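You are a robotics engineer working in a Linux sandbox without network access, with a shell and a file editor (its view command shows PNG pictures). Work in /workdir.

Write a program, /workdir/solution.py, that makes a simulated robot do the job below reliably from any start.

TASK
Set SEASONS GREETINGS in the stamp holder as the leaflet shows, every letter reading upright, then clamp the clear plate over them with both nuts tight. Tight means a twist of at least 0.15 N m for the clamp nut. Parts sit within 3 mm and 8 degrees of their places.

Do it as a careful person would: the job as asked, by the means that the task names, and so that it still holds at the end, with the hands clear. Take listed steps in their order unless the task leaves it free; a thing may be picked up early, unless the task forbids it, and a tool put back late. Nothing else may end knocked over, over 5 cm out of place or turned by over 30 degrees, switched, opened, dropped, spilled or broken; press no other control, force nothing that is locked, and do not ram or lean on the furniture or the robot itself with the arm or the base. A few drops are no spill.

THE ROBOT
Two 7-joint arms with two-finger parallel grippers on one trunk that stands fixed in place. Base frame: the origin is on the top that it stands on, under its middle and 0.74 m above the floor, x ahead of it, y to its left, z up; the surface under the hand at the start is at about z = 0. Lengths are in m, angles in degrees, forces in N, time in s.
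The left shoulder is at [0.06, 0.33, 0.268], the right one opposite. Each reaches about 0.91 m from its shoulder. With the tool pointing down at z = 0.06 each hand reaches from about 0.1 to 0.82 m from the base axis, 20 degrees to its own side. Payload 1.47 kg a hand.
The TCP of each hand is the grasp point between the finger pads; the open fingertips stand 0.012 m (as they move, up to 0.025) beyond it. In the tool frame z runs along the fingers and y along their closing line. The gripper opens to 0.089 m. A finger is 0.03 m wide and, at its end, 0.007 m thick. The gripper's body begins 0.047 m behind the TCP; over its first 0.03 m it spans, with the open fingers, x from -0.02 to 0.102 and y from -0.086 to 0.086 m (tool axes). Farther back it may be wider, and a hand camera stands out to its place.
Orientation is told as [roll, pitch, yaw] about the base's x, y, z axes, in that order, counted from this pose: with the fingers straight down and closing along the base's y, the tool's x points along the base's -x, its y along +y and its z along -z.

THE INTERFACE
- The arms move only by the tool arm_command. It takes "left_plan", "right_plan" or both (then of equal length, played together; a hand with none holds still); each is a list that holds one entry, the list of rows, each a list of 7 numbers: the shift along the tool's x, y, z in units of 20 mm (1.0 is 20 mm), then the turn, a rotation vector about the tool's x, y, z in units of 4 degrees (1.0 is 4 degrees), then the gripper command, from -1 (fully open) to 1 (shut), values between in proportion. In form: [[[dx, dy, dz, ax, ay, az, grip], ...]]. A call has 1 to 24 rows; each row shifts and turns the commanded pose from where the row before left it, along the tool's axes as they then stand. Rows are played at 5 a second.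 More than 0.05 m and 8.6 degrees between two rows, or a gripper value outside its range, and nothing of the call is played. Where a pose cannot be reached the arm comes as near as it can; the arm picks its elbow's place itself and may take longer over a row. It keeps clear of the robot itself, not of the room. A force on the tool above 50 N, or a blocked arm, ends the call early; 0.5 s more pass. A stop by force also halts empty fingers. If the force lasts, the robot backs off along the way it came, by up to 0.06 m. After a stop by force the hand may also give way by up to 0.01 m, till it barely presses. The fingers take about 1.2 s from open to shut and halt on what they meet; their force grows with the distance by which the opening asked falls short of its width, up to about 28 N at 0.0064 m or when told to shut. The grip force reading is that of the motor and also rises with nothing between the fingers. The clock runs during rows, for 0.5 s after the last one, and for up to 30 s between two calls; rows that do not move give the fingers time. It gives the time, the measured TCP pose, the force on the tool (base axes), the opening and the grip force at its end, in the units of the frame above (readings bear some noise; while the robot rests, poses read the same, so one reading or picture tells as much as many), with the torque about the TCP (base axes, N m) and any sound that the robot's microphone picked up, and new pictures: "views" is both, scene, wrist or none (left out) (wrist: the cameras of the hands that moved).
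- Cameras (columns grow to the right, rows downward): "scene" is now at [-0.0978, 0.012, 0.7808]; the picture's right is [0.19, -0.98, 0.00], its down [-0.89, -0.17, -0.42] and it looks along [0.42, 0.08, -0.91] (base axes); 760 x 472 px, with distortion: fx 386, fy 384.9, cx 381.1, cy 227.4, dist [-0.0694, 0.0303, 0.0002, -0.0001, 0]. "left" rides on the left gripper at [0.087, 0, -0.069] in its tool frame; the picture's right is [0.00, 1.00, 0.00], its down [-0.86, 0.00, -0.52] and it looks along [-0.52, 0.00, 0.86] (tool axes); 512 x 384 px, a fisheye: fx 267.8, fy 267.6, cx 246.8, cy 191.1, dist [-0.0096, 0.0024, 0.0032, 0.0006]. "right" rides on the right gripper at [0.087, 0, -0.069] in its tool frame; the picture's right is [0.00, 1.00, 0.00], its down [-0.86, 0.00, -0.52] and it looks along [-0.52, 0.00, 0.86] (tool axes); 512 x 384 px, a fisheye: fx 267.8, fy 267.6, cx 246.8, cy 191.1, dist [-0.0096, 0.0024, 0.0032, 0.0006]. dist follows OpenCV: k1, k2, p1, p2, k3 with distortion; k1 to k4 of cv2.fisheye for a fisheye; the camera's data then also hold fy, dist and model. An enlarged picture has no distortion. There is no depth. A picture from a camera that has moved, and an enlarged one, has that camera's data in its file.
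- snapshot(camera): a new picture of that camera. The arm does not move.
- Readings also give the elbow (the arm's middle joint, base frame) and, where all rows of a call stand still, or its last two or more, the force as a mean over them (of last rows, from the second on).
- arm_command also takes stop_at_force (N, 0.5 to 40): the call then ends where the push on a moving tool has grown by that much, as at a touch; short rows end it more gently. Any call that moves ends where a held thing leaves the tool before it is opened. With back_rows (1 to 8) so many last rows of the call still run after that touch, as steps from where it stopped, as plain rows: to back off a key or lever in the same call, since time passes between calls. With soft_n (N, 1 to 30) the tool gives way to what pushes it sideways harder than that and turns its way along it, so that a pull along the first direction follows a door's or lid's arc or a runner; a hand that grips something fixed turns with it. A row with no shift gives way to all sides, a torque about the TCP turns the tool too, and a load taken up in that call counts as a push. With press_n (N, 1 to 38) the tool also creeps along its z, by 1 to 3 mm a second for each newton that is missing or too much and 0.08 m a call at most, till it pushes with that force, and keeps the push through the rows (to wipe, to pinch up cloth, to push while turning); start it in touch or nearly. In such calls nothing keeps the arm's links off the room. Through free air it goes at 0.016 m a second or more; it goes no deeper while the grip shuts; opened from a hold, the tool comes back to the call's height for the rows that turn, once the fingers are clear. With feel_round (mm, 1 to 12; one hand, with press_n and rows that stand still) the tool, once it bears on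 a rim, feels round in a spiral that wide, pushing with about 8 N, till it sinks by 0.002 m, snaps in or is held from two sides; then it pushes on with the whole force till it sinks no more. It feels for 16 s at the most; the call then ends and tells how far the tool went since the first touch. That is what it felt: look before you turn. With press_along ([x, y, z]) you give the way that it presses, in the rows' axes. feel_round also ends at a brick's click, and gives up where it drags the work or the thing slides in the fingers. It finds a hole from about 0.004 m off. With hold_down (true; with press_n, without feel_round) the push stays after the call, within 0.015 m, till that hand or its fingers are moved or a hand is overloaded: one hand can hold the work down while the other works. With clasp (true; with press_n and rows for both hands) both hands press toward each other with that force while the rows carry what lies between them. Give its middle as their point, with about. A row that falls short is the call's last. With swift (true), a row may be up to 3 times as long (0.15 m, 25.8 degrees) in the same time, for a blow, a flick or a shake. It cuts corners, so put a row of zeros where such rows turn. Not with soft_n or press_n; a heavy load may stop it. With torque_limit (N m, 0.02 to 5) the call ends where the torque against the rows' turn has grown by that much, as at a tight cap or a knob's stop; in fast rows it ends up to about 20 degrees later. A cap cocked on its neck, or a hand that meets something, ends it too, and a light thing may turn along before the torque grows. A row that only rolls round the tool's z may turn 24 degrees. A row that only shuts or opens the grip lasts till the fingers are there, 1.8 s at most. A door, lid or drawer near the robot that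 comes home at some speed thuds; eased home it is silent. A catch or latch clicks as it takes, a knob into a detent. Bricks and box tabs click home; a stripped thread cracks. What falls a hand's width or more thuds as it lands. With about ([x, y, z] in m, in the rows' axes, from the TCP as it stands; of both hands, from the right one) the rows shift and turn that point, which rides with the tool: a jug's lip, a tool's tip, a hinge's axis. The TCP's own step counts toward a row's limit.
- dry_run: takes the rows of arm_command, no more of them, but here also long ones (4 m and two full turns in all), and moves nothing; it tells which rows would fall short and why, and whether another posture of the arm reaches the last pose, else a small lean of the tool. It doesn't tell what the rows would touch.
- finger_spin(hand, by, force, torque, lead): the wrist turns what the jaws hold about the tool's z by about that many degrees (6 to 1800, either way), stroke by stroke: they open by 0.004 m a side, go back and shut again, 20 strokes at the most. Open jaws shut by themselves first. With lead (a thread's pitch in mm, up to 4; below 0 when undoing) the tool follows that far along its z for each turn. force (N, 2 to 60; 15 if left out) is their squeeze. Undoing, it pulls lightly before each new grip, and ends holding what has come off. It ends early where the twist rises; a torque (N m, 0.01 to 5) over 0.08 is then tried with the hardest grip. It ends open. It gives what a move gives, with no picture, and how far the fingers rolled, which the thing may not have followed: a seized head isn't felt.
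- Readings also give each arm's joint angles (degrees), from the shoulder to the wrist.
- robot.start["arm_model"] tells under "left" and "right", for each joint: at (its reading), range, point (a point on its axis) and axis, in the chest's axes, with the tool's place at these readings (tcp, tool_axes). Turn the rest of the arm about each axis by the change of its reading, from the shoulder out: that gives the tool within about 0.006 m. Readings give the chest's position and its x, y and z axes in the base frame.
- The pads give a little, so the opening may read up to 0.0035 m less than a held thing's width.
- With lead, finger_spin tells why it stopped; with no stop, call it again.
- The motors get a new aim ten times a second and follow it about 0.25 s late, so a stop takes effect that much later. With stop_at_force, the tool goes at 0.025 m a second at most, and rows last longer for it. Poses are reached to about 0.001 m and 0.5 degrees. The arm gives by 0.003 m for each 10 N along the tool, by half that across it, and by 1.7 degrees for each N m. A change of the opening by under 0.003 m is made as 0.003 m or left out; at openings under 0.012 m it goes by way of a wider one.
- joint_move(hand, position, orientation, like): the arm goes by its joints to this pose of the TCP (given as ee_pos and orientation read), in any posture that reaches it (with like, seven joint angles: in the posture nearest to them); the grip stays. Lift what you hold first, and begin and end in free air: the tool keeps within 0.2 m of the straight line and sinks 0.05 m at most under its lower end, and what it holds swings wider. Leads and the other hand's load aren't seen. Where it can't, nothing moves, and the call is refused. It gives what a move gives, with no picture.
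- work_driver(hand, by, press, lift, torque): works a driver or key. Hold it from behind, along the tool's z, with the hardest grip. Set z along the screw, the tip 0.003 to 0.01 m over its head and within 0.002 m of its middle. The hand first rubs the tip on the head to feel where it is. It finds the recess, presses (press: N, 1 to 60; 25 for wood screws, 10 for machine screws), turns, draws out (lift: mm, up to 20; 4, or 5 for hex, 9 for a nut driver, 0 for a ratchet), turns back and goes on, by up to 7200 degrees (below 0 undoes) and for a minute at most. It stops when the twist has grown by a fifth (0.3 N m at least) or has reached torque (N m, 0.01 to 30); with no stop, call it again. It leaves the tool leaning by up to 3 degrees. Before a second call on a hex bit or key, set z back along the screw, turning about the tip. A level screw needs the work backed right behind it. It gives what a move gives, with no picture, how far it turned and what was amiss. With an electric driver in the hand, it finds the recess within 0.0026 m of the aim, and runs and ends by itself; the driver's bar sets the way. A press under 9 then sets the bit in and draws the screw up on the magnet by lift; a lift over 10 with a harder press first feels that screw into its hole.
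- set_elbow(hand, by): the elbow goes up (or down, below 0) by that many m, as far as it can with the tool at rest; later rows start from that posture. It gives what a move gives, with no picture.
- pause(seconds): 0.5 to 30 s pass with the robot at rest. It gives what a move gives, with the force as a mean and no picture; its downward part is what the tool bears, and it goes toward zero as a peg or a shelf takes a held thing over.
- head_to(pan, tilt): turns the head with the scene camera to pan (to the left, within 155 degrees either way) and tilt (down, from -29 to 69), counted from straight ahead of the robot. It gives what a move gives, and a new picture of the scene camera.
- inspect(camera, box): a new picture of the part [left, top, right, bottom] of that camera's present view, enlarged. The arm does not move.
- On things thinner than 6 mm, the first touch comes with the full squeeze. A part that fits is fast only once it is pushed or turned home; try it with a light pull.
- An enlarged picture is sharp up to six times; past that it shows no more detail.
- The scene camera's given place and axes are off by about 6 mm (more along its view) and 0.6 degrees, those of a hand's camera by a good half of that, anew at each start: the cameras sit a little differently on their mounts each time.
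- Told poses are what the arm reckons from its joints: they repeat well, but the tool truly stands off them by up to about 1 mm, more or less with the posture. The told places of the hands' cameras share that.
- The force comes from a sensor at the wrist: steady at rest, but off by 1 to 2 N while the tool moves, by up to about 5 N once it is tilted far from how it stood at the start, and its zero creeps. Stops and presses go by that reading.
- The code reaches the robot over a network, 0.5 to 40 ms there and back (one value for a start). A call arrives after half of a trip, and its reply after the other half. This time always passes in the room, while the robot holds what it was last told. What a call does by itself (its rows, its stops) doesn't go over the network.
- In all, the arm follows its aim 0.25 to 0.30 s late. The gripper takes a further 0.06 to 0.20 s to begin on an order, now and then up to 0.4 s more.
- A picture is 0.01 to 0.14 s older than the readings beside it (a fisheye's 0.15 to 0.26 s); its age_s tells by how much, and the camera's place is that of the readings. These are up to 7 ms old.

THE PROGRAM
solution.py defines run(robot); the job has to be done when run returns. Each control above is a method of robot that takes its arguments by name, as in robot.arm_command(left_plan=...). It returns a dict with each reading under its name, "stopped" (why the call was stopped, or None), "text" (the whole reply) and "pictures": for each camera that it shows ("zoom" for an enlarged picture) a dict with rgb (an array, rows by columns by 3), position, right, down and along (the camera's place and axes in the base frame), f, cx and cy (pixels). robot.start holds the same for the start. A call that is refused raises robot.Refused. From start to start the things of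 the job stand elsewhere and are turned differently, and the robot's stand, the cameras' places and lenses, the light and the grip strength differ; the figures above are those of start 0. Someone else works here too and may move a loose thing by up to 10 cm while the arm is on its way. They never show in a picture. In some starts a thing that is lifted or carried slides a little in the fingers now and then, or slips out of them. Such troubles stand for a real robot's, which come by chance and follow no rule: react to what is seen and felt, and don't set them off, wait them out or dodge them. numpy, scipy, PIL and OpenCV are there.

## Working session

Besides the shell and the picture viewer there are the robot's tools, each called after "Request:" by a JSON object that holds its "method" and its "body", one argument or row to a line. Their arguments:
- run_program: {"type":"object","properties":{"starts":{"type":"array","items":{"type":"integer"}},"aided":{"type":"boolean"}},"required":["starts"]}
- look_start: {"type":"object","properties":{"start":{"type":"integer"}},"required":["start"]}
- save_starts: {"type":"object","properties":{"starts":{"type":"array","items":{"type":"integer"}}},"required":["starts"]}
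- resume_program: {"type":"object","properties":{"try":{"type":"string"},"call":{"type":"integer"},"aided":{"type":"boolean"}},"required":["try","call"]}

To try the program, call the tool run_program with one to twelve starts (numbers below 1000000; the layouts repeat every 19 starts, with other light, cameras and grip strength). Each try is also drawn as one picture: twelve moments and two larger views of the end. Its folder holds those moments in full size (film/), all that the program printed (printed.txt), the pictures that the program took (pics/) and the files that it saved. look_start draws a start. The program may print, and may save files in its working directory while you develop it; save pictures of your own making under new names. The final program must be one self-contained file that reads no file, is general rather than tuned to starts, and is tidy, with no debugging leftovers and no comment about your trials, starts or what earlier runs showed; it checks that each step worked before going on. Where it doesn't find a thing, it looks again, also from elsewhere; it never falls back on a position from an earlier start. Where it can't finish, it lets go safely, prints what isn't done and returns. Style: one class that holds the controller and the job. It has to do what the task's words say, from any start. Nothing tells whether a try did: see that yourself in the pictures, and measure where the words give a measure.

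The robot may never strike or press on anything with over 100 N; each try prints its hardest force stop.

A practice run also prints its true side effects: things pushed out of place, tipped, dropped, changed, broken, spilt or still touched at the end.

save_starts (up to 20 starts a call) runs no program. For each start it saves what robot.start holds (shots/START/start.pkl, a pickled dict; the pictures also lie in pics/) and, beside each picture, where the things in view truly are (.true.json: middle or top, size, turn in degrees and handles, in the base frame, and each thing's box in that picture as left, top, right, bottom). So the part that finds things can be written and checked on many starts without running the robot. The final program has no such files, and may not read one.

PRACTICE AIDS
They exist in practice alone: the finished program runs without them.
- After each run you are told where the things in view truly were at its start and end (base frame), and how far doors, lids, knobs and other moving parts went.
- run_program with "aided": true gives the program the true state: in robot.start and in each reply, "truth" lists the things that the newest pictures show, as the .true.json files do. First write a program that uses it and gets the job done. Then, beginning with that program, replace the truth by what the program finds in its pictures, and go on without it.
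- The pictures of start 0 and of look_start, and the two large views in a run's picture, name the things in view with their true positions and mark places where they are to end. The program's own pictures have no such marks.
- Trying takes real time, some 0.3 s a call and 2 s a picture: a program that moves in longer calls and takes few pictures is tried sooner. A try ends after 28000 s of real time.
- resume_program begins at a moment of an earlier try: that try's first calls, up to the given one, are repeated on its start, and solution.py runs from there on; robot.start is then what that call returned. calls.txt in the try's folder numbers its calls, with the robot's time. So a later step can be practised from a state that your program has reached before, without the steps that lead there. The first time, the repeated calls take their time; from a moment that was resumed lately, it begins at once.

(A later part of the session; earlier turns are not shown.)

```bash
cd /workdir && ls && wc -l src/*.py && cat src/a_head.py src/b_geometry.py src/c_things.py
```

```text
dev
pics
runs
scratch
shots
solution.py
src
start0
   20 src/a_head.py
  196 src/b_geometry.py
  192 src/c_things.py
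  159 src/d_pictures.py
  246 src/d_search.py
  118 src/e_arm.py
  169 src/f_robot.py
  134 src/g_survey.py
  117 src/h_plan.py
  153 src/i_handle.py
  130 src/j_job.py
 1634 total
"""Set SEASONS GREETINGS in the stamp holder and clamp the clear plate over the letters.

The head camera finds the holder and the loose parts.  Every part is then measured from close by
with a hand camera: before it is gripped, while it is held, and after it is let go.  A part that
can't go to its place as it lies is first set down upright on a free spot.

Lengths are in mm and angles in degrees.  A pose is a 4 x 4 matrix in the robot's base frame.
"""

import itertools
import math
from types import SimpleNamespace

import cv2
import numpy as np
from numpy.lib.stride_tricks import sliding_window_view
from scipy.optimize import least_squares
from scipy.spatial.transform import Rotation


# ------------------------------------------------------------------------------------ geometry

def frame(position=(0, 0, 0), turn=(0, 0, 0)):
    """A pose from a position and a rotation vector."""
    pose = np.eye(4)
    pose[:3, :3] = cv2.Rodrigues(np.radians(np.asarray(turn, float)))[0]
    pose[:3, 3] = position
    return pose


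def inverse(pose):
    return np.linalg.inv(pose)


def moved(pose, points):
    return np.asarray(points, float) @ pose[:3, :3].T + pose[:3, 3]


def placed(pose, position):
    """The pose's axes at another position."""
    result = pose.copy()
    result[..., :3, 3] = position
    return result


def raised(pose, height):
    return frame((0, 0, height)) @ pose


def unit(vectors):
    return vectors / (np.linalg.norm(vectors, axis=-1, keepdims=True) + 1e-12)


def rotation_vector(pose):
    return np.degrees(Rotation.from_matrix(pose[..., :3, :3]).as_rotvec())


def distance(first, second):
    return np.linalg.norm(first[..., :3, 3] - second[..., :3, 3], axis=-1)


def angle(first, second):
    """The angle between the axes of two poses."""
    cosine = (np.sum(first[..., :3, :3] * second[..., :3, :3], axis=(-2, -1)) - 1) / 2
    return np.degrees(np.arccos(np.clip(cosine, -1, 1)))


def tilt(pose):
    """The angle of a pose's z from straight up."""
    return np.degrees(np.arccos(np.clip(pose[..., 2, 2], -1, 1)))


def heading(pose):
    return math.degrees(math.atan2(pose[1, 0] - pose[0, 1], pose[0, 0] + pose[1, 1]))


def levelled(pose):
    return frame(pose[:3, 3], (0, 0, heading(pose)))


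def between(first, second, share):
    """The pose that lies this share of the straight way from first to second."""
    turned = first @ frame(turn=share * rotation_vector(inverse(first) @ second))
    return placed(turned, (1 - share) * first[:3, 3] + share * second[:3, 3])


def leanings(step, most):
    """Turns that lean z evenly to all sides, by up to that much."""
    turns = []
    for lean in np.arange(0, most + 1, step):
        count = max(1, round(360 * math.sin(math.radians(lean)) / step))
        turns += [frame(turn=(0, 0, way * 360 / count)) @ frame(turn=(lean, 0, 0))
                  for way in range(count)]
    return turns


def boxes(*ranges):
    """Solids from their x, y and z ranges, each as the map that takes the cube from -1 to 1 to it."""
    low, high = np.asarray(ranges, float).reshape(-1, 3, 2).transpose(2, 0, 1)
    return np.array([frame((a + b) / 2) @ np.diag([*np.abs(b - a) / 2, 1])
                     for a, b in zip(low, high)])


def grown(solids, margin):
    result = solids.copy()
    result[..., :3, :3] *= 1 + margin / np.linalg.norm(solids[..., :3, :3], axis=-2, keepdims=True)
    return result


def gaps(first, second):
    """How far pairs of boxes are apart along their best separating axis; below 0 they overlap."""
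    edges = np.concatenate([first[:, :3, :3], second[:, :3, :3]], axis=2)
    ways = unit(edges.transpose(0, 2, 1))
    crossed = np.cross(ways[:, :3, None], ways[:, None, 3:]).reshape(-1, 9, 3)
    axes = np.concatenate([ways, unit(crossed + 1e-6 * ways[:, :1])], axis=1)
    apart = np.abs(axes @ (first - second)[:, :3, 3:])[..., 0]
    return (apart - np.abs(axes @ edges).sum(axis=2)).max(axis=1)


def clearance(groups, fixed, most):
    """For each group of boxes, its least gap to the fixed boxes, counted up to a limit."""
    halves = np.linalg.norm(fixed[:, :3, :3], axis=1)
    radii = np.linalg.norm(groups[..., :3, :3], axis=(-2, -1))
    result = np.full(len(groups), float(most))
    for solid, half in zip(fixed, halves):
        outside = np.abs((groups[..., :3, 3] - solid[:3, 3]) @ (solid[:3, :3] / half)) - half
        group, member = np.nonzero(np.linalg.norm(np.maximum(outside, 0), axis=2) - radii < most)
        if len(group):
            near = groups[group, member]
            np.minimum.at(result, group, gaps(near, np.broadcast_to(solid, near.shape)))
    return result


def hidden(points, eye, solids):
    """Which of the points does one of the boxes hide from the eye?"""
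    if not len(solids):
        return np.zeros(len(points), bool)
    to_cube = inverse(solids)
    start = to_cube[:, :3, :3] @ points.T + to_cube[:, :3, 3:]
    ray = to_cube[:, :3, :3] @ (eye - points).T + 1e-12
    near, far = (-1 - start) / ray, (1 - start) / ray
    enters, leaves = np.minimum(near, far).max(axis=1), np.maximum(near, far).min(axis=1)
    return ((enters < leaves) & (leaves > 0) & (enters < 1)).any(axis=0)


# -------------------------------------------------------------------------------------- shapes
# A shape is a table of edge samples and the boxes that may hide them.  Each row holds a point, the
# edge's direction, the normals of the two faces that meet there, the radius that it is rounded
# by, and 1 if it shows only as an outline.

def edge_rows(start, end, spacing, first=(0, 0, 1), second=(0, 0, 1), radius=0.0, smooth=0):
    start, end = np.asarray(start, float), np.asarray(end, float)
    count = max(1, round(np.linalg.norm(end - start) / spacing))
    shares = (np.arange(count)[:, None] + 1.0) / (count + 1)
    rest = [*unit(end - start), *first, *second, radius, smooth]
    return np.hstack([start + shares * (end - start), np.tile(rest, (count, 1))])


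def loop_edges(corners, height, spacing):
    """A closed line that is drawn on a level face."""
    corners = [(x, y, height) for x, y in corners]
    return np.vstack([edge_rows(a, b, spacing) for a, b in zip(corners, corners[1:] + corners[:1])])


def square_edges(x, y, half_x, half_y, height, spacing):
    corners = [(x + i * half_x, y + j * half_y) for i, j in ((-1, -1), (1, -1), (1, 1), (-1, 1))]
    return loop_edges(corners, height, spacing)


def box_edges(solid, spacing, radius=0.0, smooth=0):
    inner = np.diag(solid)[:3] - radius
    axes, rows = np.eye(3), []
    for along, i, j in itertools.product(range(3), (-1, 1), (-1, 1)):
        first, second = i * axes[(along + 1) % 3], j * axes[(along + 2) % 3]
        centre, reach = solid[:3, 3] + (first + second) * inner, axes[along] * inner
        rows.append(edge_rows(centre - reach, centre + reach, spacing, first, second, radius, smooth))
    return np.vstack(rows)


def ring_edges(centre, radius, count, facing=1, rim=False):
    """A circle on a face that looks up (1) or down (-1); a rim also borders a cylinder's side."""
    rows = []
    for turn in np.arange(count) * 2 * np.pi / count:
        out = np.array([math.cos(turn), math.sin(turn), 0])
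        rows.append([*(centre + radius * out), -out[1], out[0], 0, 0, 0, facing,
                     *(out if rim else (0, 0, facing)), 0, 0])
    return np.array(rows)


def side_edges(foot, radius, height, spacing, count=36):
    """The outline of an upright cylinder."""
    step, rows = np.pi / count, []
    for turn in np.arange(count) * 2 * step:
        first, out, second = (np.array([math.cos(t), math.sin(t), 0])
                              for t in (turn - step, turn, turn + step))
        start = np.asarray(foot) + radius * out
        rows.append(edge_rows(start, start + (0, 0, height), spacing, first, second, smooth=1))
    return np.vstack(rows)


def seen_edges(shape, pose, eye):
    """The points and directions, in the shape's frame, of the edges that show from an eye."""
    edges, solids = shape
    eye = (eye - pose[:3, 3]) @ pose[:3, :3]
    sight = unit(eye - edges[:, :3])
    first, second = (np.sum(edges[:, k:k + 3] * sight, axis=1) > 0 for k in (6, 9))
    shown = (first != second) | (first & (edges[:, 13] == 0))
    edges, sight, outline = edges[shown], sight[shown], (first != second)[shown]
    corner = unit(edges[:, 6:9] + edges[:, 9:12])
    across = unit(np.cross(edges[:, 3:6], sight))
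    across *= np.sign(np.sum(across * corner, axis=1))[:, None]
    points = edges[:, :3] + edges[:, 12:13] * np.where(outline[:, None], across, corner)
    shown = ~hidden(points, eye, solids)
    return points[shown], edges[shown, 3:6]


# ---------------------------------------------------------------------------------- the things

# The letters' outlines in tenths of a mm, to the right and up from the middle of a peg's face.
OUTLINES = {
    "A": "-13,51 -49,-51 -29,-51 -19,-25 19,-25 29,-51 49,-51 13,51; 0,35 14,-9 -14,-9",
    "E": "-40,51 -40,-51 43,-51 43,-35 -19,-35 -19,-8 36,-8 36,8 -19,8 -19,35 40,35 40,51",
    "G": "20,51 -7,53 -22,48 -39,36 -49,10 -49,-9 -38,-36 -20,-50 -3,-53 21,-52 51,-35 51,2 7,2 "
         "7,-13 32,-13 32,-29 9,-37 -7,-36 -25,-19 -28,-5 -27,13 -14,32 11,36 30,21 49,27 37,44",
    "I": "-11,51 -11,-51 11,-51 11,51",
    "N": "-43,51 -43,-51 -24,-51 -24,27 18,-51 43,-51 43,51 24,51 24,-27 -18,51",
    "O": "0,53 -22,49 -41,35 -51,10 -51,-10 -41,-35 -22,-49 0,-53 22,-49 41,-35 51,-10 51,10 41,35 "
         "22,49; -9,36 9,36 25,23 30,0 25,-23 9,-36 -9,-36 -25,-23 -30,0 -25,23",
    "R": "-44,51 -44,-51 -23,-51 -23,-12 3,-12 27,-51 50,-51 23,-8 35,-2 44,12 44,29 33,46 17,51; "
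         "-23,35 8,35 22,28 23,14 10,4 -23,4",
    "S": "-24,49 -40,34 -41,20 -33,4 -23,-1 18,-12 23,-20 22,-30 13,-36 -7,-37 -18,-33 -26,-23 "
         "-45,-26 -33,-46 -13,-53 12,-53 33,-46 43,-29 43,-15 39,-6 24,5 -15,16 -20,21 -20,29 "
         "-11,37 4,38 16,33 21,24 40,27 34,43 15,52 -7,53",
    "T": "-43,51 -43,35 -11,35 -11,-51 11,-51 11,35 43,35 43,51",
}
GLYPHS = {letter: [np.array([pair.split(",") for pair in loop.split()], float)[:, ::-1] * (0.1012, -0.1012)
                   for loop in text.split(";")] for letter, text in OUTLINES.items()}

# The jig's frame lies on the table under the holder's middle, with x away from the robot.
MAT_TOP, RACK_TOP, HOLDER_TOP = 10.0, 27.0, 32.0
PEG_SEAT, PLATE_SEAT, NUT_SEAT = 40.0, 53.0, 61.0
SOCKETS = [(letter, x, 10 * (len(word) - 1) - 20 * index)
           for word, x in (("SEASONS", 21), ("GREETINGS", -21)) for index, letter in enumerate(word)]
STUDS, STUD_TOP = (110, -110), 62.0
PITCH = 1.0
FULL_TWIST, TEST_TWIST = 0.26, 0.2      # N m: what a nut is tightened with, and what it then has to withstand
PLATE_REST = (-110, 0, 22)
RACK_HOLES = [(x, side * y) for x in (-45, 10, 65) for y in (177, 225, 273) for side in (1, -1)][:-2]
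JIG_SOLIDS = boxes(
    (-700, 400, -700, 900, -50, 0),                                         # table
    (-160, 120, -320, 320, 0, MAT_TOP),                                     # mat
    (-42, 42, -129, 129, 0, HOLDER_TOP),                                    # holder
    *[(-3, 3, y - 3, y + 3, 0, STUD_TOP) for y in STUDS],
    *[(-58, 78, side * 161, side * 288, 0, RACK_TOP) for side in (1, -1)],  # racks
    *[(-136, -84, side * 75, side * 83, 0, 17) for side in (1, -1)])        # rails
ROOM_SOLIDS = boxes(
    (350, 400, -700, 900, 0, 1200),                                         # back wall
    (-700, 400, -640, -590, 0, 1200),                                       # right wall
    (30, 350, 500, 900, 0, 120))                                            # tub
HOLDER_SHAPE = (np.vstack([square_edges(x, y, 5.75, 5.75, HOLDER_TOP - 0.9, 4) for _, x, y in SOCKETS]
                          + [square_edges(0, 0, 37, 124, HOLDER_TOP, 6)]), ())

# The leaflet's frame lies in the middle of its lower edge, with z out of the page and x up it.
LEAFLET_LEAN = frame(turn=(0, -58, 0))
LEAFLET_SOLIDS = boxes((-30, 300, -215, 215, -170, 0))
LEAFLET_SHAPE = (square_edges(150, 0, 150, 214, 0, 8), ())

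# A peg's frame lies in the middle of its head, with z out of the letter and x up the letter.
# A nut's frame lies in the middle of its knurl, with z away from its collar.
# The plate's frame lies in the middle of its upper face.
PEG_SOLIDS = boxes((-8.1, 8.1, -8.1, 8.1, -7.8, 8.1), (-5.55, 5.55, -5.55, 5.55, -26.3, -7),
                   (-5, 5, -5, 5, -27, -26))
PEG_SHAPE = (np.vstack([box_edges(PEG_SOLIDS[0], 2, 0.6), box_edges(PEG_SOLIDS[1], 2, 0.3)]),
             grown(PEG_SOLIDS[:2], -0.35))
LETTER_SHAPES = {letter: (np.vstack([PEG_SHAPE[0]] + [loop_edges(loop, 8.1, 1.5) for loop in loops]),
                          PEG_SHAPE[1]) for letter, loops in GLYPHS.items()}
NUT_SOLIDS = boxes((-12.4, 12.4, -5, 5, -5, 5), (-5, 5, -12.4, 12.4, -5, 5), (-9.5, 9.5, -9.5, 9.5, -5, 5),
                   (-6.5, 6.5, -6.5, 6.5, -8, -5))
NUT_SHAPE = (np.vstack([ring_edges((0, 0, 5), 11.8, 36, 1, True), ring_edges((0, 0, 5), 3.3, 14),
                        ring_edges((0, 0, -5), 11.8, 36, -1, True), ring_edges((0, 0, -8), 3.3, 14, -1),
                        ring_edges((0, 0, -8), 8, 24, -1, True), side_edges((0, 0, -4), 12.3, 8, 2)]),
             np.array([frame(turn=(0, 0, way)) @ boxes((-10.5, 10.5, -4.3, 4.3, -4.6, 4.6))[0] for way in (0, 45, 90, 135)]))
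PLATE_SOLIDS = boxes((-8.85, 8.85, -54.9, 54.9, 0.2, 21.6), (-31, 31, -124, 124, -5, 0))
PLATE_SHAPE = (np.vstack([box_edges(PLATE_SOLIDS[0], 3, 2.5, smooth=1), square_edges(0, 0, 30.7, 124.2, -0.5, 8)]
                         + [ring_edges((0, y, -0.5), 3.8, 24) for y in STUDS]), grown(PLATE_SOLIDS[:1], -1.2))


# ------------------------------------------------------------------------------------ the grip

HANDS = ("left", "right")
FINGERTIP, FINGER_HALF, WIDEST = 24.5, 15.0, 89.0
TOOL_DOWN = frame(turn=(0, 180, 0))
HAND_CAMERA = frame((87, 0, -69), (0, -31.2, 0)) @ frame(turn=(0, 0, 90))
PARKED = {"left": frame((300, 380, 440), (0, 0, 180)) @ TOOL_DOWN,
          "right": frame((300, -350, 440), (0, 0, 180)) @ TOOL_DOWN}
STILL = (0, 0, 0, 0, 0, 0)
PLAY = 10           # how much wider than a part the fingers open
STANDOFF = 45       # how far the hand stays back to look at a part
TRUNK_SOLIDS = boxes((-58, 58, -58, 58, 0, 65), (-95, 78, -32, 32, 70, 115), (-95, 20, -40, 40, 0, 800),
                     *[(60 - half, 60 + half, y - half, y + half, low, top) for y in (330, -330)
                       for half, low, top in ((66, 0, 20), (52, 0, 110), (95, 110, 350))])


def gripper_solids(width, play=0):
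    """The fingers as they open by the play, their links, the body and the camera, in the tool's frame."""
    inner = (width + play) / 2
    fingers = [(-half, half, side * width / 2, side * (inner + thickness), back, front) for side in (1, -1)
               for half, thickness, back, front in ((15.5, 7, -16, FINGERTIP), (12, 13, -30, 17))]
    return boxes(*fingers, (-15, 15, -inner - 56, inner + 56, -75, -20), (-26, 26, -58, 58, -80, -44),
                 (-43, 43, -58, 58, -190, -75), (-62, -30, -30, 30, -126, -78),
                 (30, 114, -20, 20, -190, -62))


def grip_table(faces, leans, shifts, depths, avoided=np.zeros((0, 4, 4))):
    """Ways to hold a part: the tool's pose on it, its width, and how well the pads cover it.

    Each face pair is told by a pose between them with y across, its distance, and its half sizes.
    The fingers keep out of the avoided boxes.
    """
    rows = []
    ticks = np.array([(x, 0, z) for x in np.linspace(-0.9, 0.9, 7) for z in np.linspace(-0.9, 0.9, 7)])
    spots = np.array(list(itertools.product(shifts, depths)), float)
    offsets = np.array([frame((shift, 0, depth - FINGERTIP)) for shift, depth in spots])
    for family, ((middle, width, half), lean) in enumerate(itertools.product(faces, leans)):
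        turn = frame(turn=(0, lean, 0)) @ TOOL_DOWN
        face, tools = moved(inverse(turn), ticks * half), middle @ turn @ offsets
        rooms = clearance(tools[:, None] @ gripper_solids(width), avoided, 1)
        for (shift, depth), tool, room in zip(spots, tools, rooms):
            covered = np.mean((np.abs(face[:, 0] - shift) < FINGER_HALF - 1) & (face[:, 2] < depth - 0.5))
            if covered > 0.3 and room > 0:
                rows.append((tool, width, covered - 0.01 * abs(shift) - 0.015 * max(depth - 4, 0), family))
    return SimpleNamespace(**dict(zip(("poses", "widths", "holds", "families"), map(np.array, zip(*rows)))))


ALL_ROUND = np.arange(-180, 180, 7.5)
HEAD_FACES = [(frame(turn=(0, 0, way)), 16.0, (8, 0, 8)) for way in (0, 90, 180, 270)]
STEM_FACES = [(frame((0, 0, -20), (0, 0, way)), 11.0, (5.5, 0, 7)) for way in (0, 90, 180, 270)]
END_FACES = [(frame((0, 0, -9.5), (way, 0, 0)), 35.0, (5, 0, 5)) for way in (90, -90)]
PEG_SPOTS = (-12, -9, -6, 0, 6, 9, 12), (0.5, 2, 4, 6, 9)
NUT_FACES = [(frame(turn=(0, 0, way)), 24.5, (5, 0, 5)) for way in range(0, 360, 15)]
PLATE_FACES = [(frame(turn=(0, 0, way)) @ frame((0, 0, 11)), 18.0, (14, 0, 10)) for way in (90, 270)]

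# What is known of each kind of part:
#   foot        the height of its frame when it stands upright
#   entry       how far it sinks into its place
#   caught      how high over its seat it is when its place surely holds it
#   push        the force in N that it is lowered with
#   marks       points that a close picture of it has to show
#   inside      points that have its own colour from any side
#   seats       where the jig may hold it
#   lookout     where, counted from over its place, it is best seen in the fingers
#   grips       all ways to hold it; fine_grips are those that are good for setting it in its place
KINDS = {
    "peg": SimpleNamespace(
        solids=PEG_SOLIDS, shape=PEG_SHAPE, foot=27.0, entry=HOLDER_TOP + 27 - PEG_SEAT, caught=14.0, push=7,
        marks=[(0, 0, -9)], inside=np.array([(x, y, z) for x in (-3, 3) for y in (-3, 3) for z in (-4, -9, -14, -18, -22)]),
        seats=[(x, y, PEG_SEAT) for _, x, y in SOCKETS] + [(x, y, 41) for x, y in RACK_HOLES], lookout=(0, 0, 0),
        grips=grip_table(HEAD_FACES + STEM_FACES + END_FACES, ALL_ROUND, *PEG_SPOTS,
                         boxes((-7.7, 7.7, -7.7, 7.7, -9.5, 7.7))),
        fine_grips=grip_table(HEAD_FACES, (-15, -7.5, 0, 7.5, 15), *PEG_SPOTS)),
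    "nut": SimpleNamespace(
        solids=NUT_SOLIDS, shape=NUT_SHAPE, foot=8.0, entry=STUD_TOP + 8 - NUT_SEAT, caught=7.6, push=3,
        marks=[(0, 0, 0)], inside=ring_edges((0, 0, 0), 9, 20)[:, :3], seats=[(0, y, NUT_SEAT) for y in STUDS], lookout=(0, 0, 0),
        grips=grip_table(NUT_FACES, ALL_ROUND, (-11, -8, -4, 0, 4, 8, 11), (1, 3, 5.5)),
        fine_grips=grip_table(NUT_FACES, (0,), (0,), (3, 5.5))),
    "plate": SimpleNamespace(
        solids=PLATE_SOLIDS, shape=PLATE_SHAPE, foot=5.0, entry=STUD_TOP + 5 - PLATE_SEAT, caught=9.0, push=7,
        marks=[(0, 90, 0), (0, -90, 0)], inside=np.array([(x, y, 12) for x in (-4, 4) for y in range(-48, 49, 6)]),
        seats=[(0, 0, PLATE_SEAT)], lookout=(-70, 0, 0),
        grips=grip_table(PLATE_FACES, ALL_ROUND[18:31], (0,), (-3, 0, 3, 6.5), raised(PLATE_SOLIDS[1:], 2.7)),
        fine_grips=grip_table([(pose @ frame((-15, 0, 0)), *rest) for pose, *rest in PLATE_FACES],
                              (0, 7.5, 15), (0,), (3, 6.5), raised(PLATE_SOLIDS[1:], 2.7))),
}


def new_part(kind, pose, letter=None):
    return SimpleNamespace(kind=kind, pose=pose, letter=letter, fixed=False)


def solids_of(part):
    return part.pose @ KINDS[part.kind].solids


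def corners_of(solids):
    cube = np.array([(*corner, 1) for corner in itertools.product((-1, 1), repeat=3)])
    return (cube @ solids.transpose(0, 2, 1))[..., :3]


# Where the parts belong in the jig's frame, in the leaflet's order.
LETTER_PLACES = [new_part("peg", frame((x, y, PEG_SEAT)), letter) for letter, x, y in SOCKETS]
PLATE_PLACE = new_part("plate", frame((0, 0, PLATE_SEAT)))
NUT_PLACES = [new_part("nut", frame((0, y, NUT_SEAT))) for y in STUDS]
PLACES = [*LETTER_PLACES, PLATE_PLACE, *NUT_PLACES]


def right_turns(place):
    """The turns about z that leave a part looking the same."""
    if place.kind == "nut":
        return range(0, 360, 15)
    return (0, 180) if place.letter in (None, "I", "N", "O") else (0,)


def floor_under(jig, point):
    """The height of the table, mat, holder or rack under a point."""
    inside = np.abs(inverse(jig @ JIG_SOLIDS) @ np.append(point, 1))[:, :2].max(axis=1) < 1
    return max((JIG_SOLIDS[:, 2, 2] + JIG_SOLIDS[:, 2, 3])[inside], default=0.0)
```

```bash
cd /workdir && cat src/d_pictures.py src/d_search.py
```

```text
# ------------------------------------------------------------------------------------ pictures
# A view is a pinhole picture: its image, the camera's pose, focal length f and centre, and the
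# boxes that block its sight.

def camera_pose(picture):
    pose = frame(np.multiply(picture["position"], 1000))
    pose[:3, :3] = Rotation.from_matrix(np.transpose([picture[axis] for axis in ("right", "down", "along")])).as_matrix()
    return pose


def project(view, points):
    local = (np.asarray(points, float) - view.pose[:3, 3]) @ view.pose[:3, :3]
    return local[..., :2] / np.maximum(local[..., 2:], 1.0) * view.f + view.centre


def along_sight(view, point, height):
    """The point at that height which the view shows at the same pixel."""
    eye = view.pose[:3, 3]
    return eye + (point - eye) * (height - eye[2]) / (point[2] - eye[2])


def point_at(view, pixel, height):
    ahead = moved(view.pose, np.append((pixel - view.centre) / view.f, 1.0))
    return along_sight(view, ahead, height)


def pixel_size(view, point):
    return float((point - view.pose[:3, 3]) @ view.pose[:3, 2]) / view.f


def in_picture(view, pixels, margin=2):
    height, width = view.image.shape[:2]
    return np.all((pixels > margin) & (pixels < (width - 1 - margin, height - 1 - margin)), axis=-1)


def shows(view, points):
    return in_picture(view, project(view, points)) & ~hidden(points, view.pose[:3, 3], view.blockers)


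def without(view, solids):
    """The view with what these boxes cover painted out."""
    image = view.image.copy()
    for corners in corners_of(solids):
        outline = cv2.convexHull(np.clip(project(view, corners), -1e4, 1e4).astype(np.int32))
        cv2.fillConvexPoly(image, outline, (np.nan,) * 3)
    return SimpleNamespace(**{**vars(view), "image": image, "blockers": np.vstack([view.blockers, solids])})


def colours_at(image, pixels):
    grid = pixels.astype(np.float32).reshape(len(pixels), -1, 2)
    values = cv2.remap(image, grid[..., 0], grid[..., 1], cv2.INTER_LINEAR, borderMode=cv2.BORDER_REPLICATE)
    return values.reshape(pixels.shape[:-1] + image.shape[2:])


def plane_points(pose, half, step):
    """A grid on a pose's xy plane; as in a picture from above, rows run along -x, columns along -y."""
    x, y = (np.arange(round(h / step), -round(h / step) - 1, -1) * step for h in half)
    return moved(pose, np.stack(np.broadcast_arrays(x[:, None], y[None], 0.0), axis=-1))


def flattened(view, points):
    """The picture as it falls on a grid of points."""
    pixels = project(view, points)
    row, column = len(pixels) // 2, pixels.shape[1] // 2
    stride = np.linalg.norm(pixels[row, column] - pixels[row, column - 1])
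    image = cv2.GaussianBlur(view.image, (0, 0), 0.4 * stride) if stride > 1.5 else view.image
    return colours_at(image, pixels)


def find_edges(view, points, directions, reach):
    """The picture's edge nearest to each point: its pixel, its normal and how far it is trusted."""
    size = pixel_size(view, points.mean(axis=0))
    reach = max(reach / size, 1.5)
    step = max(0.5, reach / 12, 0.12 / size)
    pixels = project(view, points)
    tangents = unit(project(view, points + 0.1 * directions) - pixels)
    normals = tangents[:, ::-1] * (1, -1)
    count = math.ceil(reach / step) + 3
    offsets = np.arange(-count, count + 1) * step
    line = pixels[:, None] + normals[:, None] * offsets[:, None]
    spread = max(1.0, 0.3 / size)
    profile = sum(colours_at(view.image, line + tangents[:, None] * spread * k) for k in (-1, 0, 1))
    profile = np.log(profile / 3 + 20)
    slope = np.linalg.norm(profile[:, 4:] + profile[:, 3:-1] - profile[:, 1:-3] - profile[:, :-4], axis=2) / 2
    slope = np.nan_to_num(slope)
    inner, offsets = slope[:, 1:-1], offsets[3:-3]
    peaks = (inner >= slope[:, 2:]) & (inner >= slope[:, :-2])
    best = np.argmax(peaks * np.sqrt(np.minimum(inner, 0.4)) * np.exp(-(offsets / reach) ** 2), axis=1)
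    rows = np.arange(len(points))
    before, at, after = slope[rows, best], slope[rows, best + 1], slope[rows, best + 2]
    fraction = np.clip(0.5 * (before - after) / (before - 2 * at + after - 1e-9), -1, 1)
    found = pixels + normals * (offsets[best] + step * fraction)[:, None]
    return found, normals, np.clip((at * peaks[rows, best] - 0.015) / 0.06, 0, 1)


def match_edges(view, shape, pose, reach):
    """The share of a shape that the view shows, those points, and the picture's edges nearest to them."""
    points, directions = seen_edges(shape, pose, view.pose[:3, 3])
    shown = shows(view, moved(pose, points))
    if shown.sum() < 12:
        return None
    points, directions = points[shown], directions[shown] @ pose[:3, :3].T
    return (shown.mean(), points, *find_edges(view, moved(pose, points), directions, reach))


def fit_shape(view, shape, pose, reaches, sigmas, anchor=None, axes=np.eye(4)):
    """Lay a shape's edges on those of a view.

    The sigmas tell how far the shape may shift along and turn about the given axes, counted from
    the anchor.  Gives the pose and its support: the share of the shape's edges that the picture bears
    out, in the direction where that share is least.
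    """
    anchor = pose if anchor is None else anchor
    eye, camera = view.pose[:3, 3], view.pose[:3, :3]
    size = pixel_size(view, pose[:3, 3])
    noise = 0.12 + 0.4 * size
    stiffness = np.kron(np.eye(2), axes[:3, :3].T) / np.asarray(sigmas, float)[:, None]
    for reach in reaches:
        matches = match_edges(view, shape, pose, reach)
        if matches is None:
            return pose, 0.0
        share, points, found, normals, trust = matches
        for _ in range(3):
            world = moved(pose, points)
            local = (world - eye) @ camera
            error = np.sum((project(view, world) - found) * normals, axis=1) * size
            slant = -np.sum(normals * local[:, :2], axis=1) / local[:, 2]
            pull = np.column_stack([normals, slant]) @ camera.T * (view.f * size / local[:, 2:])
            jacobian = np.hstack([pull, np.radians(np.cross(world - pose[:3, 3], pull))])
            weight = trust / (1 + (error / max(noise, reach / 3)) ** 2) / (2 * noise) ** 2
            strain = stiffness @ np.r_[(pose - anchor)[:3, 3], rotation_vector(pose @ inverse(anchor))]
            step = -np.linalg.solve(jacobian.T * weight @ jacobian + stiffness.T @ stiffness,
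                                    jacobian.T @ (weight * error) + stiffness.T @ strain)
            pose = placed(frame(turn=step[3:]) @ pose, pose[:3, 3] + step[:3])
    borne = trust * np.exp(-(error / (2 * noise)) ** 2)
    weakest = np.linalg.eigvals(np.linalg.solve(normals.T @ normals + 1e-3 * np.eye(2),
                                                normals.T * borne @ normals)).real.min()
    return pose, float(weakest * min(1, 0.25 + share))


def calibrate(views, shape, seen_poses, pose, mount_sigmas, pose_sigmas):
    """How a camera sits on its mount, and the shape's pose, from where each view alone shows the shape."""
    matches = [match_edges(view, shape, seen, 0.8) for view, seen in zip(views, seen_poses)]
    sigmas = np.r_[mount_sigmas, pose_sigmas, np.full(3 * len(views), 0.05)]

    def errors(values):
        mount, place = frame(values[:3], values[3:6]), pose @ frame(values[6:9], values[9:12])
        result = [values / sigmas]
        for view, shift, (_, points, found, normals, trust) in zip(views, values[12:].reshape(-1, 3), matches):
            camera = SimpleNamespace(pose=frame(shift) @ view.pose @ mount, f=view.f, centre=view.centre)
            miss = np.sum((project(camera, moved(place, points)) - found) * normals, axis=1)
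            result.append(trust * miss)
        return np.concatenate(result)

    values = least_squares(errors, np.zeros(len(sigmas)), x_scale="jac", max_nfev=10).x
    values = least_squares(errors, values, loss="soft_l1", x_scale="jac", max_nfev=15).x
    return frame(values[:3], values[3:6]), pose @ frame(values[6:9], values[9:12])


# ------------------------------------------------------------------------------ finding things

def hues(image):
    """How red and how yellow each pixel is."""
    logs = np.log(cv2.GaussianBlur(image, (0, 0), 1.0) + 4)
    return logs[..., 0] - logs[..., 1], logs[..., 1] - logs[..., 2]


def coloured_like(kind, image):
    red, yellow = hues(image)
    if kind == "nut":
        return (yellow - red > 0.36) & (red > -0.06) & (red < 0.6)
    if kind == "peg":
        return (red > 0) & (yellow > 0.08) & (yellow < 0.75) & (yellow > red - 0.02)
    return (red > 0.17) & (red < 0.62) & (yellow > 0.05) & (yellow < red + 0.04)


def patches(mask, least):
    """The pixels (column, row) of each connected patch of a mask that has that many."""
    count, labels, stats, _ = cv2.connectedComponentsWithStats(mask.astype(np.uint8))
    found = []
    for label in range(1, count):
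        left, top, width, height, area = stats[label]
        if area >= least:
            found.append(np.argwhere(labels[top:top + height, left:left + width] == label)[:, ::-1] + (left, top))
    return found


def resampled(view, point, size, half):
    """The part of a view that lies round a point, with pixels of the given size."""
    scale = pixel_size(view, point) / size
    image = cv2.GaussianBlur(view.image, (0, 0), 0.4 / scale) if scale < 0.7 else view.image
    shift = np.asarray(half) - scale * project(view, point)
    image = cv2.warpAffine(image, np.c_[scale * np.eye(2), shift], (2 * half[0] + 1, 2 * half[1] + 1),
                           borderMode=cv2.BORDER_REPLICATE)
    return SimpleNamespace(image=image, pose=view.pose, f=view.f * scale, centre=view.centre * scale + shift)


def edge_evidence(image):
    """For eight directions of an edge's normal: how clearly each pixel has such an edge, from 0 to 1."""
    logs = np.log(image + 20)
    right, down = (cv2.Sobel(logs, cv2.CV_32F, *order) / 8 for order in ((1, 0), (0, 1)))
    slopes = np.array([np.linalg.norm(right * math.cos(turn) + down * math.sin(turn), axis=2)
                       for turn in np.arange(8) * np.pi / 8])
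    return np.nan_to_num(np.clip((slopes - 1.2 * np.roll(slopes, 4, axis=0) - 0.012) / 0.05, 0, 1))


def search(view, shape, poses, span, kind=None, count=4):
    """Shift each of the poses across the line of sight; gives those whose edges then match best."""
    eye, centre = view.pose[:3, 3], poses[0][:3, 3]
    half = math.ceil(1.3 * np.linalg.norm(shape[0][:, :3], axis=1).max()) + span + 2
    small = resampled(view, centre, 1.0, (half, half))
    maps = [0.5 * (layer + cv2.dilate(layer, np.ones((3, 3)))) - 0.45 for layer in edge_evidence(small.image)]
    maps.append(coloured_like(kind, small.image) - np.float32(1))
    windows = sliding_window_view(np.array(maps), (2 * span + 1, 2 * span + 1), axis=(1, 2))
    inside = KINDS[kind].inside if kind else np.zeros((0, 3))
    found = []
    for pose in poses:
        points, directions = seen_edges(shape, pose, eye)
        world = moved(pose, np.vstack([points, inside]))
        pixels = project(small, world)
        along = project(small, moved(pose, points + directions)) - pixels[:len(points)]
        layers = np.r_[np.round(np.arctan2(along[:, 0], -along[:, 1]) * 8 / np.pi) % 8, [8] * len(inside)]
        corners = np.clip(np.round(pixels) - span, 0, 2 * (half - span))
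        layers, columns, rows = np.c_[layers, corners][shows(view, world)].astype(int).T
        scores = windows[layers, rows, columns].sum(axis=0)
        shift = np.array(np.unravel_index(np.argmax(scores), scores.shape))[::-1] - span
        shift = view.pose[:3, :2] @ shift * pixel_size(small, pose[:3, 3])
        found.append((scores.max(), frame(shift) @ pose))
    return [pose for _, pose in sorted(found, key=lambda entry: -entry[0])[:count]]


def locate(view, shape, poses, span, sigmas, kind=None, count=4, **prior):
    """The best fit of a shape near some poses, and its support."""
    fits = [fit_shape(view, shape, pose, (2.5, 1.8, 1.2, 0.8, 0.6), sigmas, **prior)
            for pose in search(view, shape, poses, span, kind, count)]
    return max(fits, key=lambda fit: fit[1])


def turned_about(pose, turns):
    return [pose @ frame(turn=(0, 0, turn)) for turn in turns]


def brown_bars(view, height, length):
    """The poses, with y along them, of the brown patches that are about that long."""
    mask = cv2.morphologyEx(coloured_like("plate", view.image).astype(np.uint8), cv2.MORPH_OPEN, np.ones((3, 3)))
    found = []
    for pixels in patches(mask, 300):
        outline = cv2.convexHull(pixels)[:, 0]
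        points = np.array([point_at(view, pixel, height)[:2] for pixel in outline], np.float32)
        middle, sides, turn = cv2.minAreaRect(points)
        if 0.8 * length < max(sides) < 1.3 * length and min(sides) < 0.5 * length:
            turn = (turn + 90 * (sides[0] > sides[1]) + 90) % 180 - 90
            found.append(frame((*middle, 0), (0, 0, turn)))
    return found


def find_holder(view, guesses):
    """The jig's pose as this view alone shows it, or None.  Fits that are one socket apart look much alike."""
    sigmas = (9, 9, 6, 0.7, 0.7, 5)
    fits = [locate(view, HOLDER_SHAPE, turned_about(guess, (0, -2, 2, -4, 4)), 24, sigmas, count=2) for guess in guesses]
    rivals = [fit_shape(view, HOLDER_SHAPE, pose @ frame((0, shift, 0)), (2.5, 1.8, 1.2, 0.8, 0.6), sigmas,
                        anchor=levelled(pose) @ frame((0, shift, 0))) for pose, _ in fits for shift in (-20, 0, 20)]
    pose, support = max(rivals, key=lambda fit: fit[1], default=(None, 0))
    return pose if support > 0.5 else None


def find_leaflet(view, jig):
    """The leaflet's pose, from where its white meets the table's wood, or None."""
    wood = np.clip(sum(hues(view.image)), 0.2, 0.45)
    rim = np.array([(0, y, -1, 0) for y in range(-200, 201, 20)]
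                   + [(x, 214 * side, 0, side) for x in range(10, 111, 10) for side in (1, -1)], float)
    outer, inner = (np.c_[rim[:, :2] + away * rim[:, 2:], np.zeros(len(rim)), np.ones(len(rim))] for away in (4, -4))
    shifts = np.array([frame((x, y, 1)) for x in range(120, 221, 2) for y in range(-150, 151, 3)])
    best, found = 0.1, None
    for turn in np.arange(-9, 9.1, 0.75):
        poses = jig @ shifts @ frame(turn=(0, 0, turn)) @ LEAFLET_LEAN
        outside, inside = (colours_at(wood, project(view, (poses @ points.T)[:, :3].transpose(0, 2, 1)))
                           for points in (outer, inner))
        scores = (outside - inside).mean(axis=1)
        if scores.max() > best:
            best, found = scores.max(), poses[np.argmax(scores)]
    if found is not None:
        found, _ = fit_shape(view, LEAFLET_SHAPE, found, (4, 3, 2), (5, 5, 0.1, 0.1, 0.5, 2))
    return found


def standardised(rows):
    return unit(rows - rows.mean(axis=-1, keepdims=True))


def letter_pictures(step, turns):
    """Every letter at every turn as flattened() would show it, cut to the disc that any turn leaves on a face."""
    half = round(7.5 / step)
    disc = np.hypot(*np.ogrid[-half:half + 1, -half:half + 1]) * step < 7.3
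    rows = []
    for loops, turn in itertools.product(GLYPHS.values(), turns):
        fine = np.ones((8 * half + 4, 8 * half + 4), np.float32)
        spin = frame(turn=(0, 0, turn))[:2, :2]
        cv2.fillPoly(fine, [np.round((4 * half + 1.5 - 4 / step * loop @ spin.T)[:, ::-1] * 16).astype(np.int32)
                            for loop in loops], 0, shift=4)
        rows.append(cv2.GaussianBlur(cv2.resize(fine, disc.shape, interpolation=cv2.INTER_AREA), (0, 0), 0.6)[disc])
    return SimpleNamespace(step=step, half=half, disc=disc, rows=standardised(np.array(rows)),
                           names=list(itertools.product(GLYPHS, turns)))


LETTERS_ANY_WAY = letter_pictures(0.5, range(0, 360, 5))
LETTERS_SQUARE = letter_pictures(0.2, range(0, 360, 90))


def read_letter(view, face, pictures, span):
    """The letter near a level face's middle: its name, the pose of its peg and how well it matches."""
    reach = (pictures.half + span) * pictures.step
    grey = flattened(view, plane_points(face, (reach, reach), pictures.step)).mean(axis=2)
    windows = sliding_window_view(grey, pictures.disc.shape)[:, :, pictures.disc]
    scores = standardised(windows) @ pictures.rows.T
    row, column, index = np.unravel_index(np.argmax(scores), scores.shape)
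    letter, turn = pictures.names[index]
    shift = (span - row) * pictures.step, (span - column) * pictures.step
    return letter, face @ frame((*shift, -8), (0, 0, turn)), float(scores.max())


def find_standing_pegs(view):
    height = MAT_TOP + 35
    size = pixel_size(view, point_at(view, np.array(view.image.shape[1::-1]) / 2, height))
    grey = cv2.GaussianBlur(view.image.mean(axis=2), (0, 0), 0.7)
    ground = cv2.morphologyEx(grey, cv2.MORPH_CLOSE, np.ones((round(2 / size) * 2 + 1,) * 2))
    found = []
    for pixels in patches(grey < 0.55 * ground, 10 / size ** 2):
        if 6 < np.ptp(pixels, axis=0).max() * size < 17:
            face = frame(point_at(view, (pixels.min(axis=0) + pixels.max(axis=0)) / 2, height))
            letter, pose, score = read_letter(view, face, LETTERS_ANY_WAY, 4)
            if score > 0.82 and in_picture(view, project(view, face[:3, 3]), 9 / size):
                pose, support = fit_shape(view, LETTER_SHAPES[letter], pose, (1, 0.7), (2, 2, 0.1, 0.1, 0.1, 4))
                found.append((support, new_part("peg", pose, letter)))
    return found


def find_nut(view, point):
    """A nut in any posture near a point, and its support."""
    flat = max((locate(view, NUT_SHAPE, [frame(point, (turn, 0, 0))], 10, (4, 4, 3, 1, 1, 1), "nut")
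                for turn in (0, 180)), key=lambda fit: fit[1])
    tilted = locate(view, NUT_SHAPE, [placed(turn, point) for turn in leanings(10, 180)], 10,
                    (4, 4, 3, 15, 15, 15), "nut", count=14)
    return tilted if tilted[1] > flat[1] + 0.1 else flat


def find_nuts(view):
    found = []
    for pixels in patches(coloured_like("nut", view.image), 150):
        middle = point_at(view, pixels.mean(axis=0), 12)
        size = pixel_size(view, middle)
        if 120 < len(pixels) * size ** 2 < 900 and in_picture(view, pixels, 1).all():
            pose, support = find_nut(view, middle)
            found.append((support, new_part("nut", pose)))
    return found


def find_plates(view):
    found = []
    for guess in brown_bars(view, 28, 110):
        pose, support = locate(view, PLATE_SHAPE, turned_about(raised(guess, 12), (0, -3, 3)), 12,
                               (6, 6, 4, 2, 2, 5), "plate", count=2)
        found.append((support, new_part("plate", pose)))
    return found


def wooden_corners(view):
    """Where wood-coloured things have corners, each with its strength."""
    middle = point_at(view, np.array(view.image.shape[1::-1]) / 2 - 0.5, 15)
    half = np.array(view.image.shape[1::-1]) * pixel_size(view, middle) / 2
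    small = resampled(view, middle, 1.0, half.astype(int))
    wood = cv2.morphologyEx(coloured_like("peg", small.image).astype(np.uint8), cv2.MORPH_OPEN, np.ones((6, 6)))
    near_wood = cv2.dilate(wood, np.ones((3, 3)))
    lines = np.array([cv2.GaussianBlur(layer * near_wood, (0, 0), 8) for layer in edge_evidence(small.image)])
    strength = np.minimum(lines, np.roll(lines, 4, axis=0)).max(axis=0)
    peaks = np.argwhere((strength >= cv2.dilate(strength, np.ones((25, 25)))) & (strength > 0.03))
    found = [(strength[row, column], point_at(small, np.array([column, row]), 15)) for row, column in peaks
             if in_picture(small, np.array([column, row]), 14)]
    return [(strength, point) for strength, point in found if shows(view, point[None])[0]]


def find_fallen_peg(view, point):
    """A peg in any posture near a point, and its support."""
    middle = frame((0, 0, 9))
    poses = [pose @ middle for turn in leanings(12, 180)
             for pose in turned_about(placed(turn, point), range(0, 90, 18))]
    return locate(view, PEG_SHAPE, poses, 20, (4, 4, 3, 15, 15, 15), "peg", count=12)


def rested(view, jig, part, most):
    """A part's pose, moved along the line of sight by no more than that till it rests on something."""
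    pose, centre = part.pose, part.pose[:3, 3]
    if tilt(pose) < 8:
        for seat in moved(jig, KINDS[part.kind].seats):
            point = along_sight(view, centre, seat[2])
            if np.linalg.norm(point - seat) < 5 and abs(seat[2] - centre[2]) < most:
                return placed(pose, point)
    lowest = corners_of(solids_of(part))[..., 2].min()
    for level in (HOLDER_TOP, RACK_TOP, MAT_TOP, 0):
        point = along_sight(view, centre, centre[2] - lowest + level)
        if abs(floor_under(jig, point) - level) < 0.5 and abs(level - lowest) < most:
            return placed(pose, point)
    return pose
```

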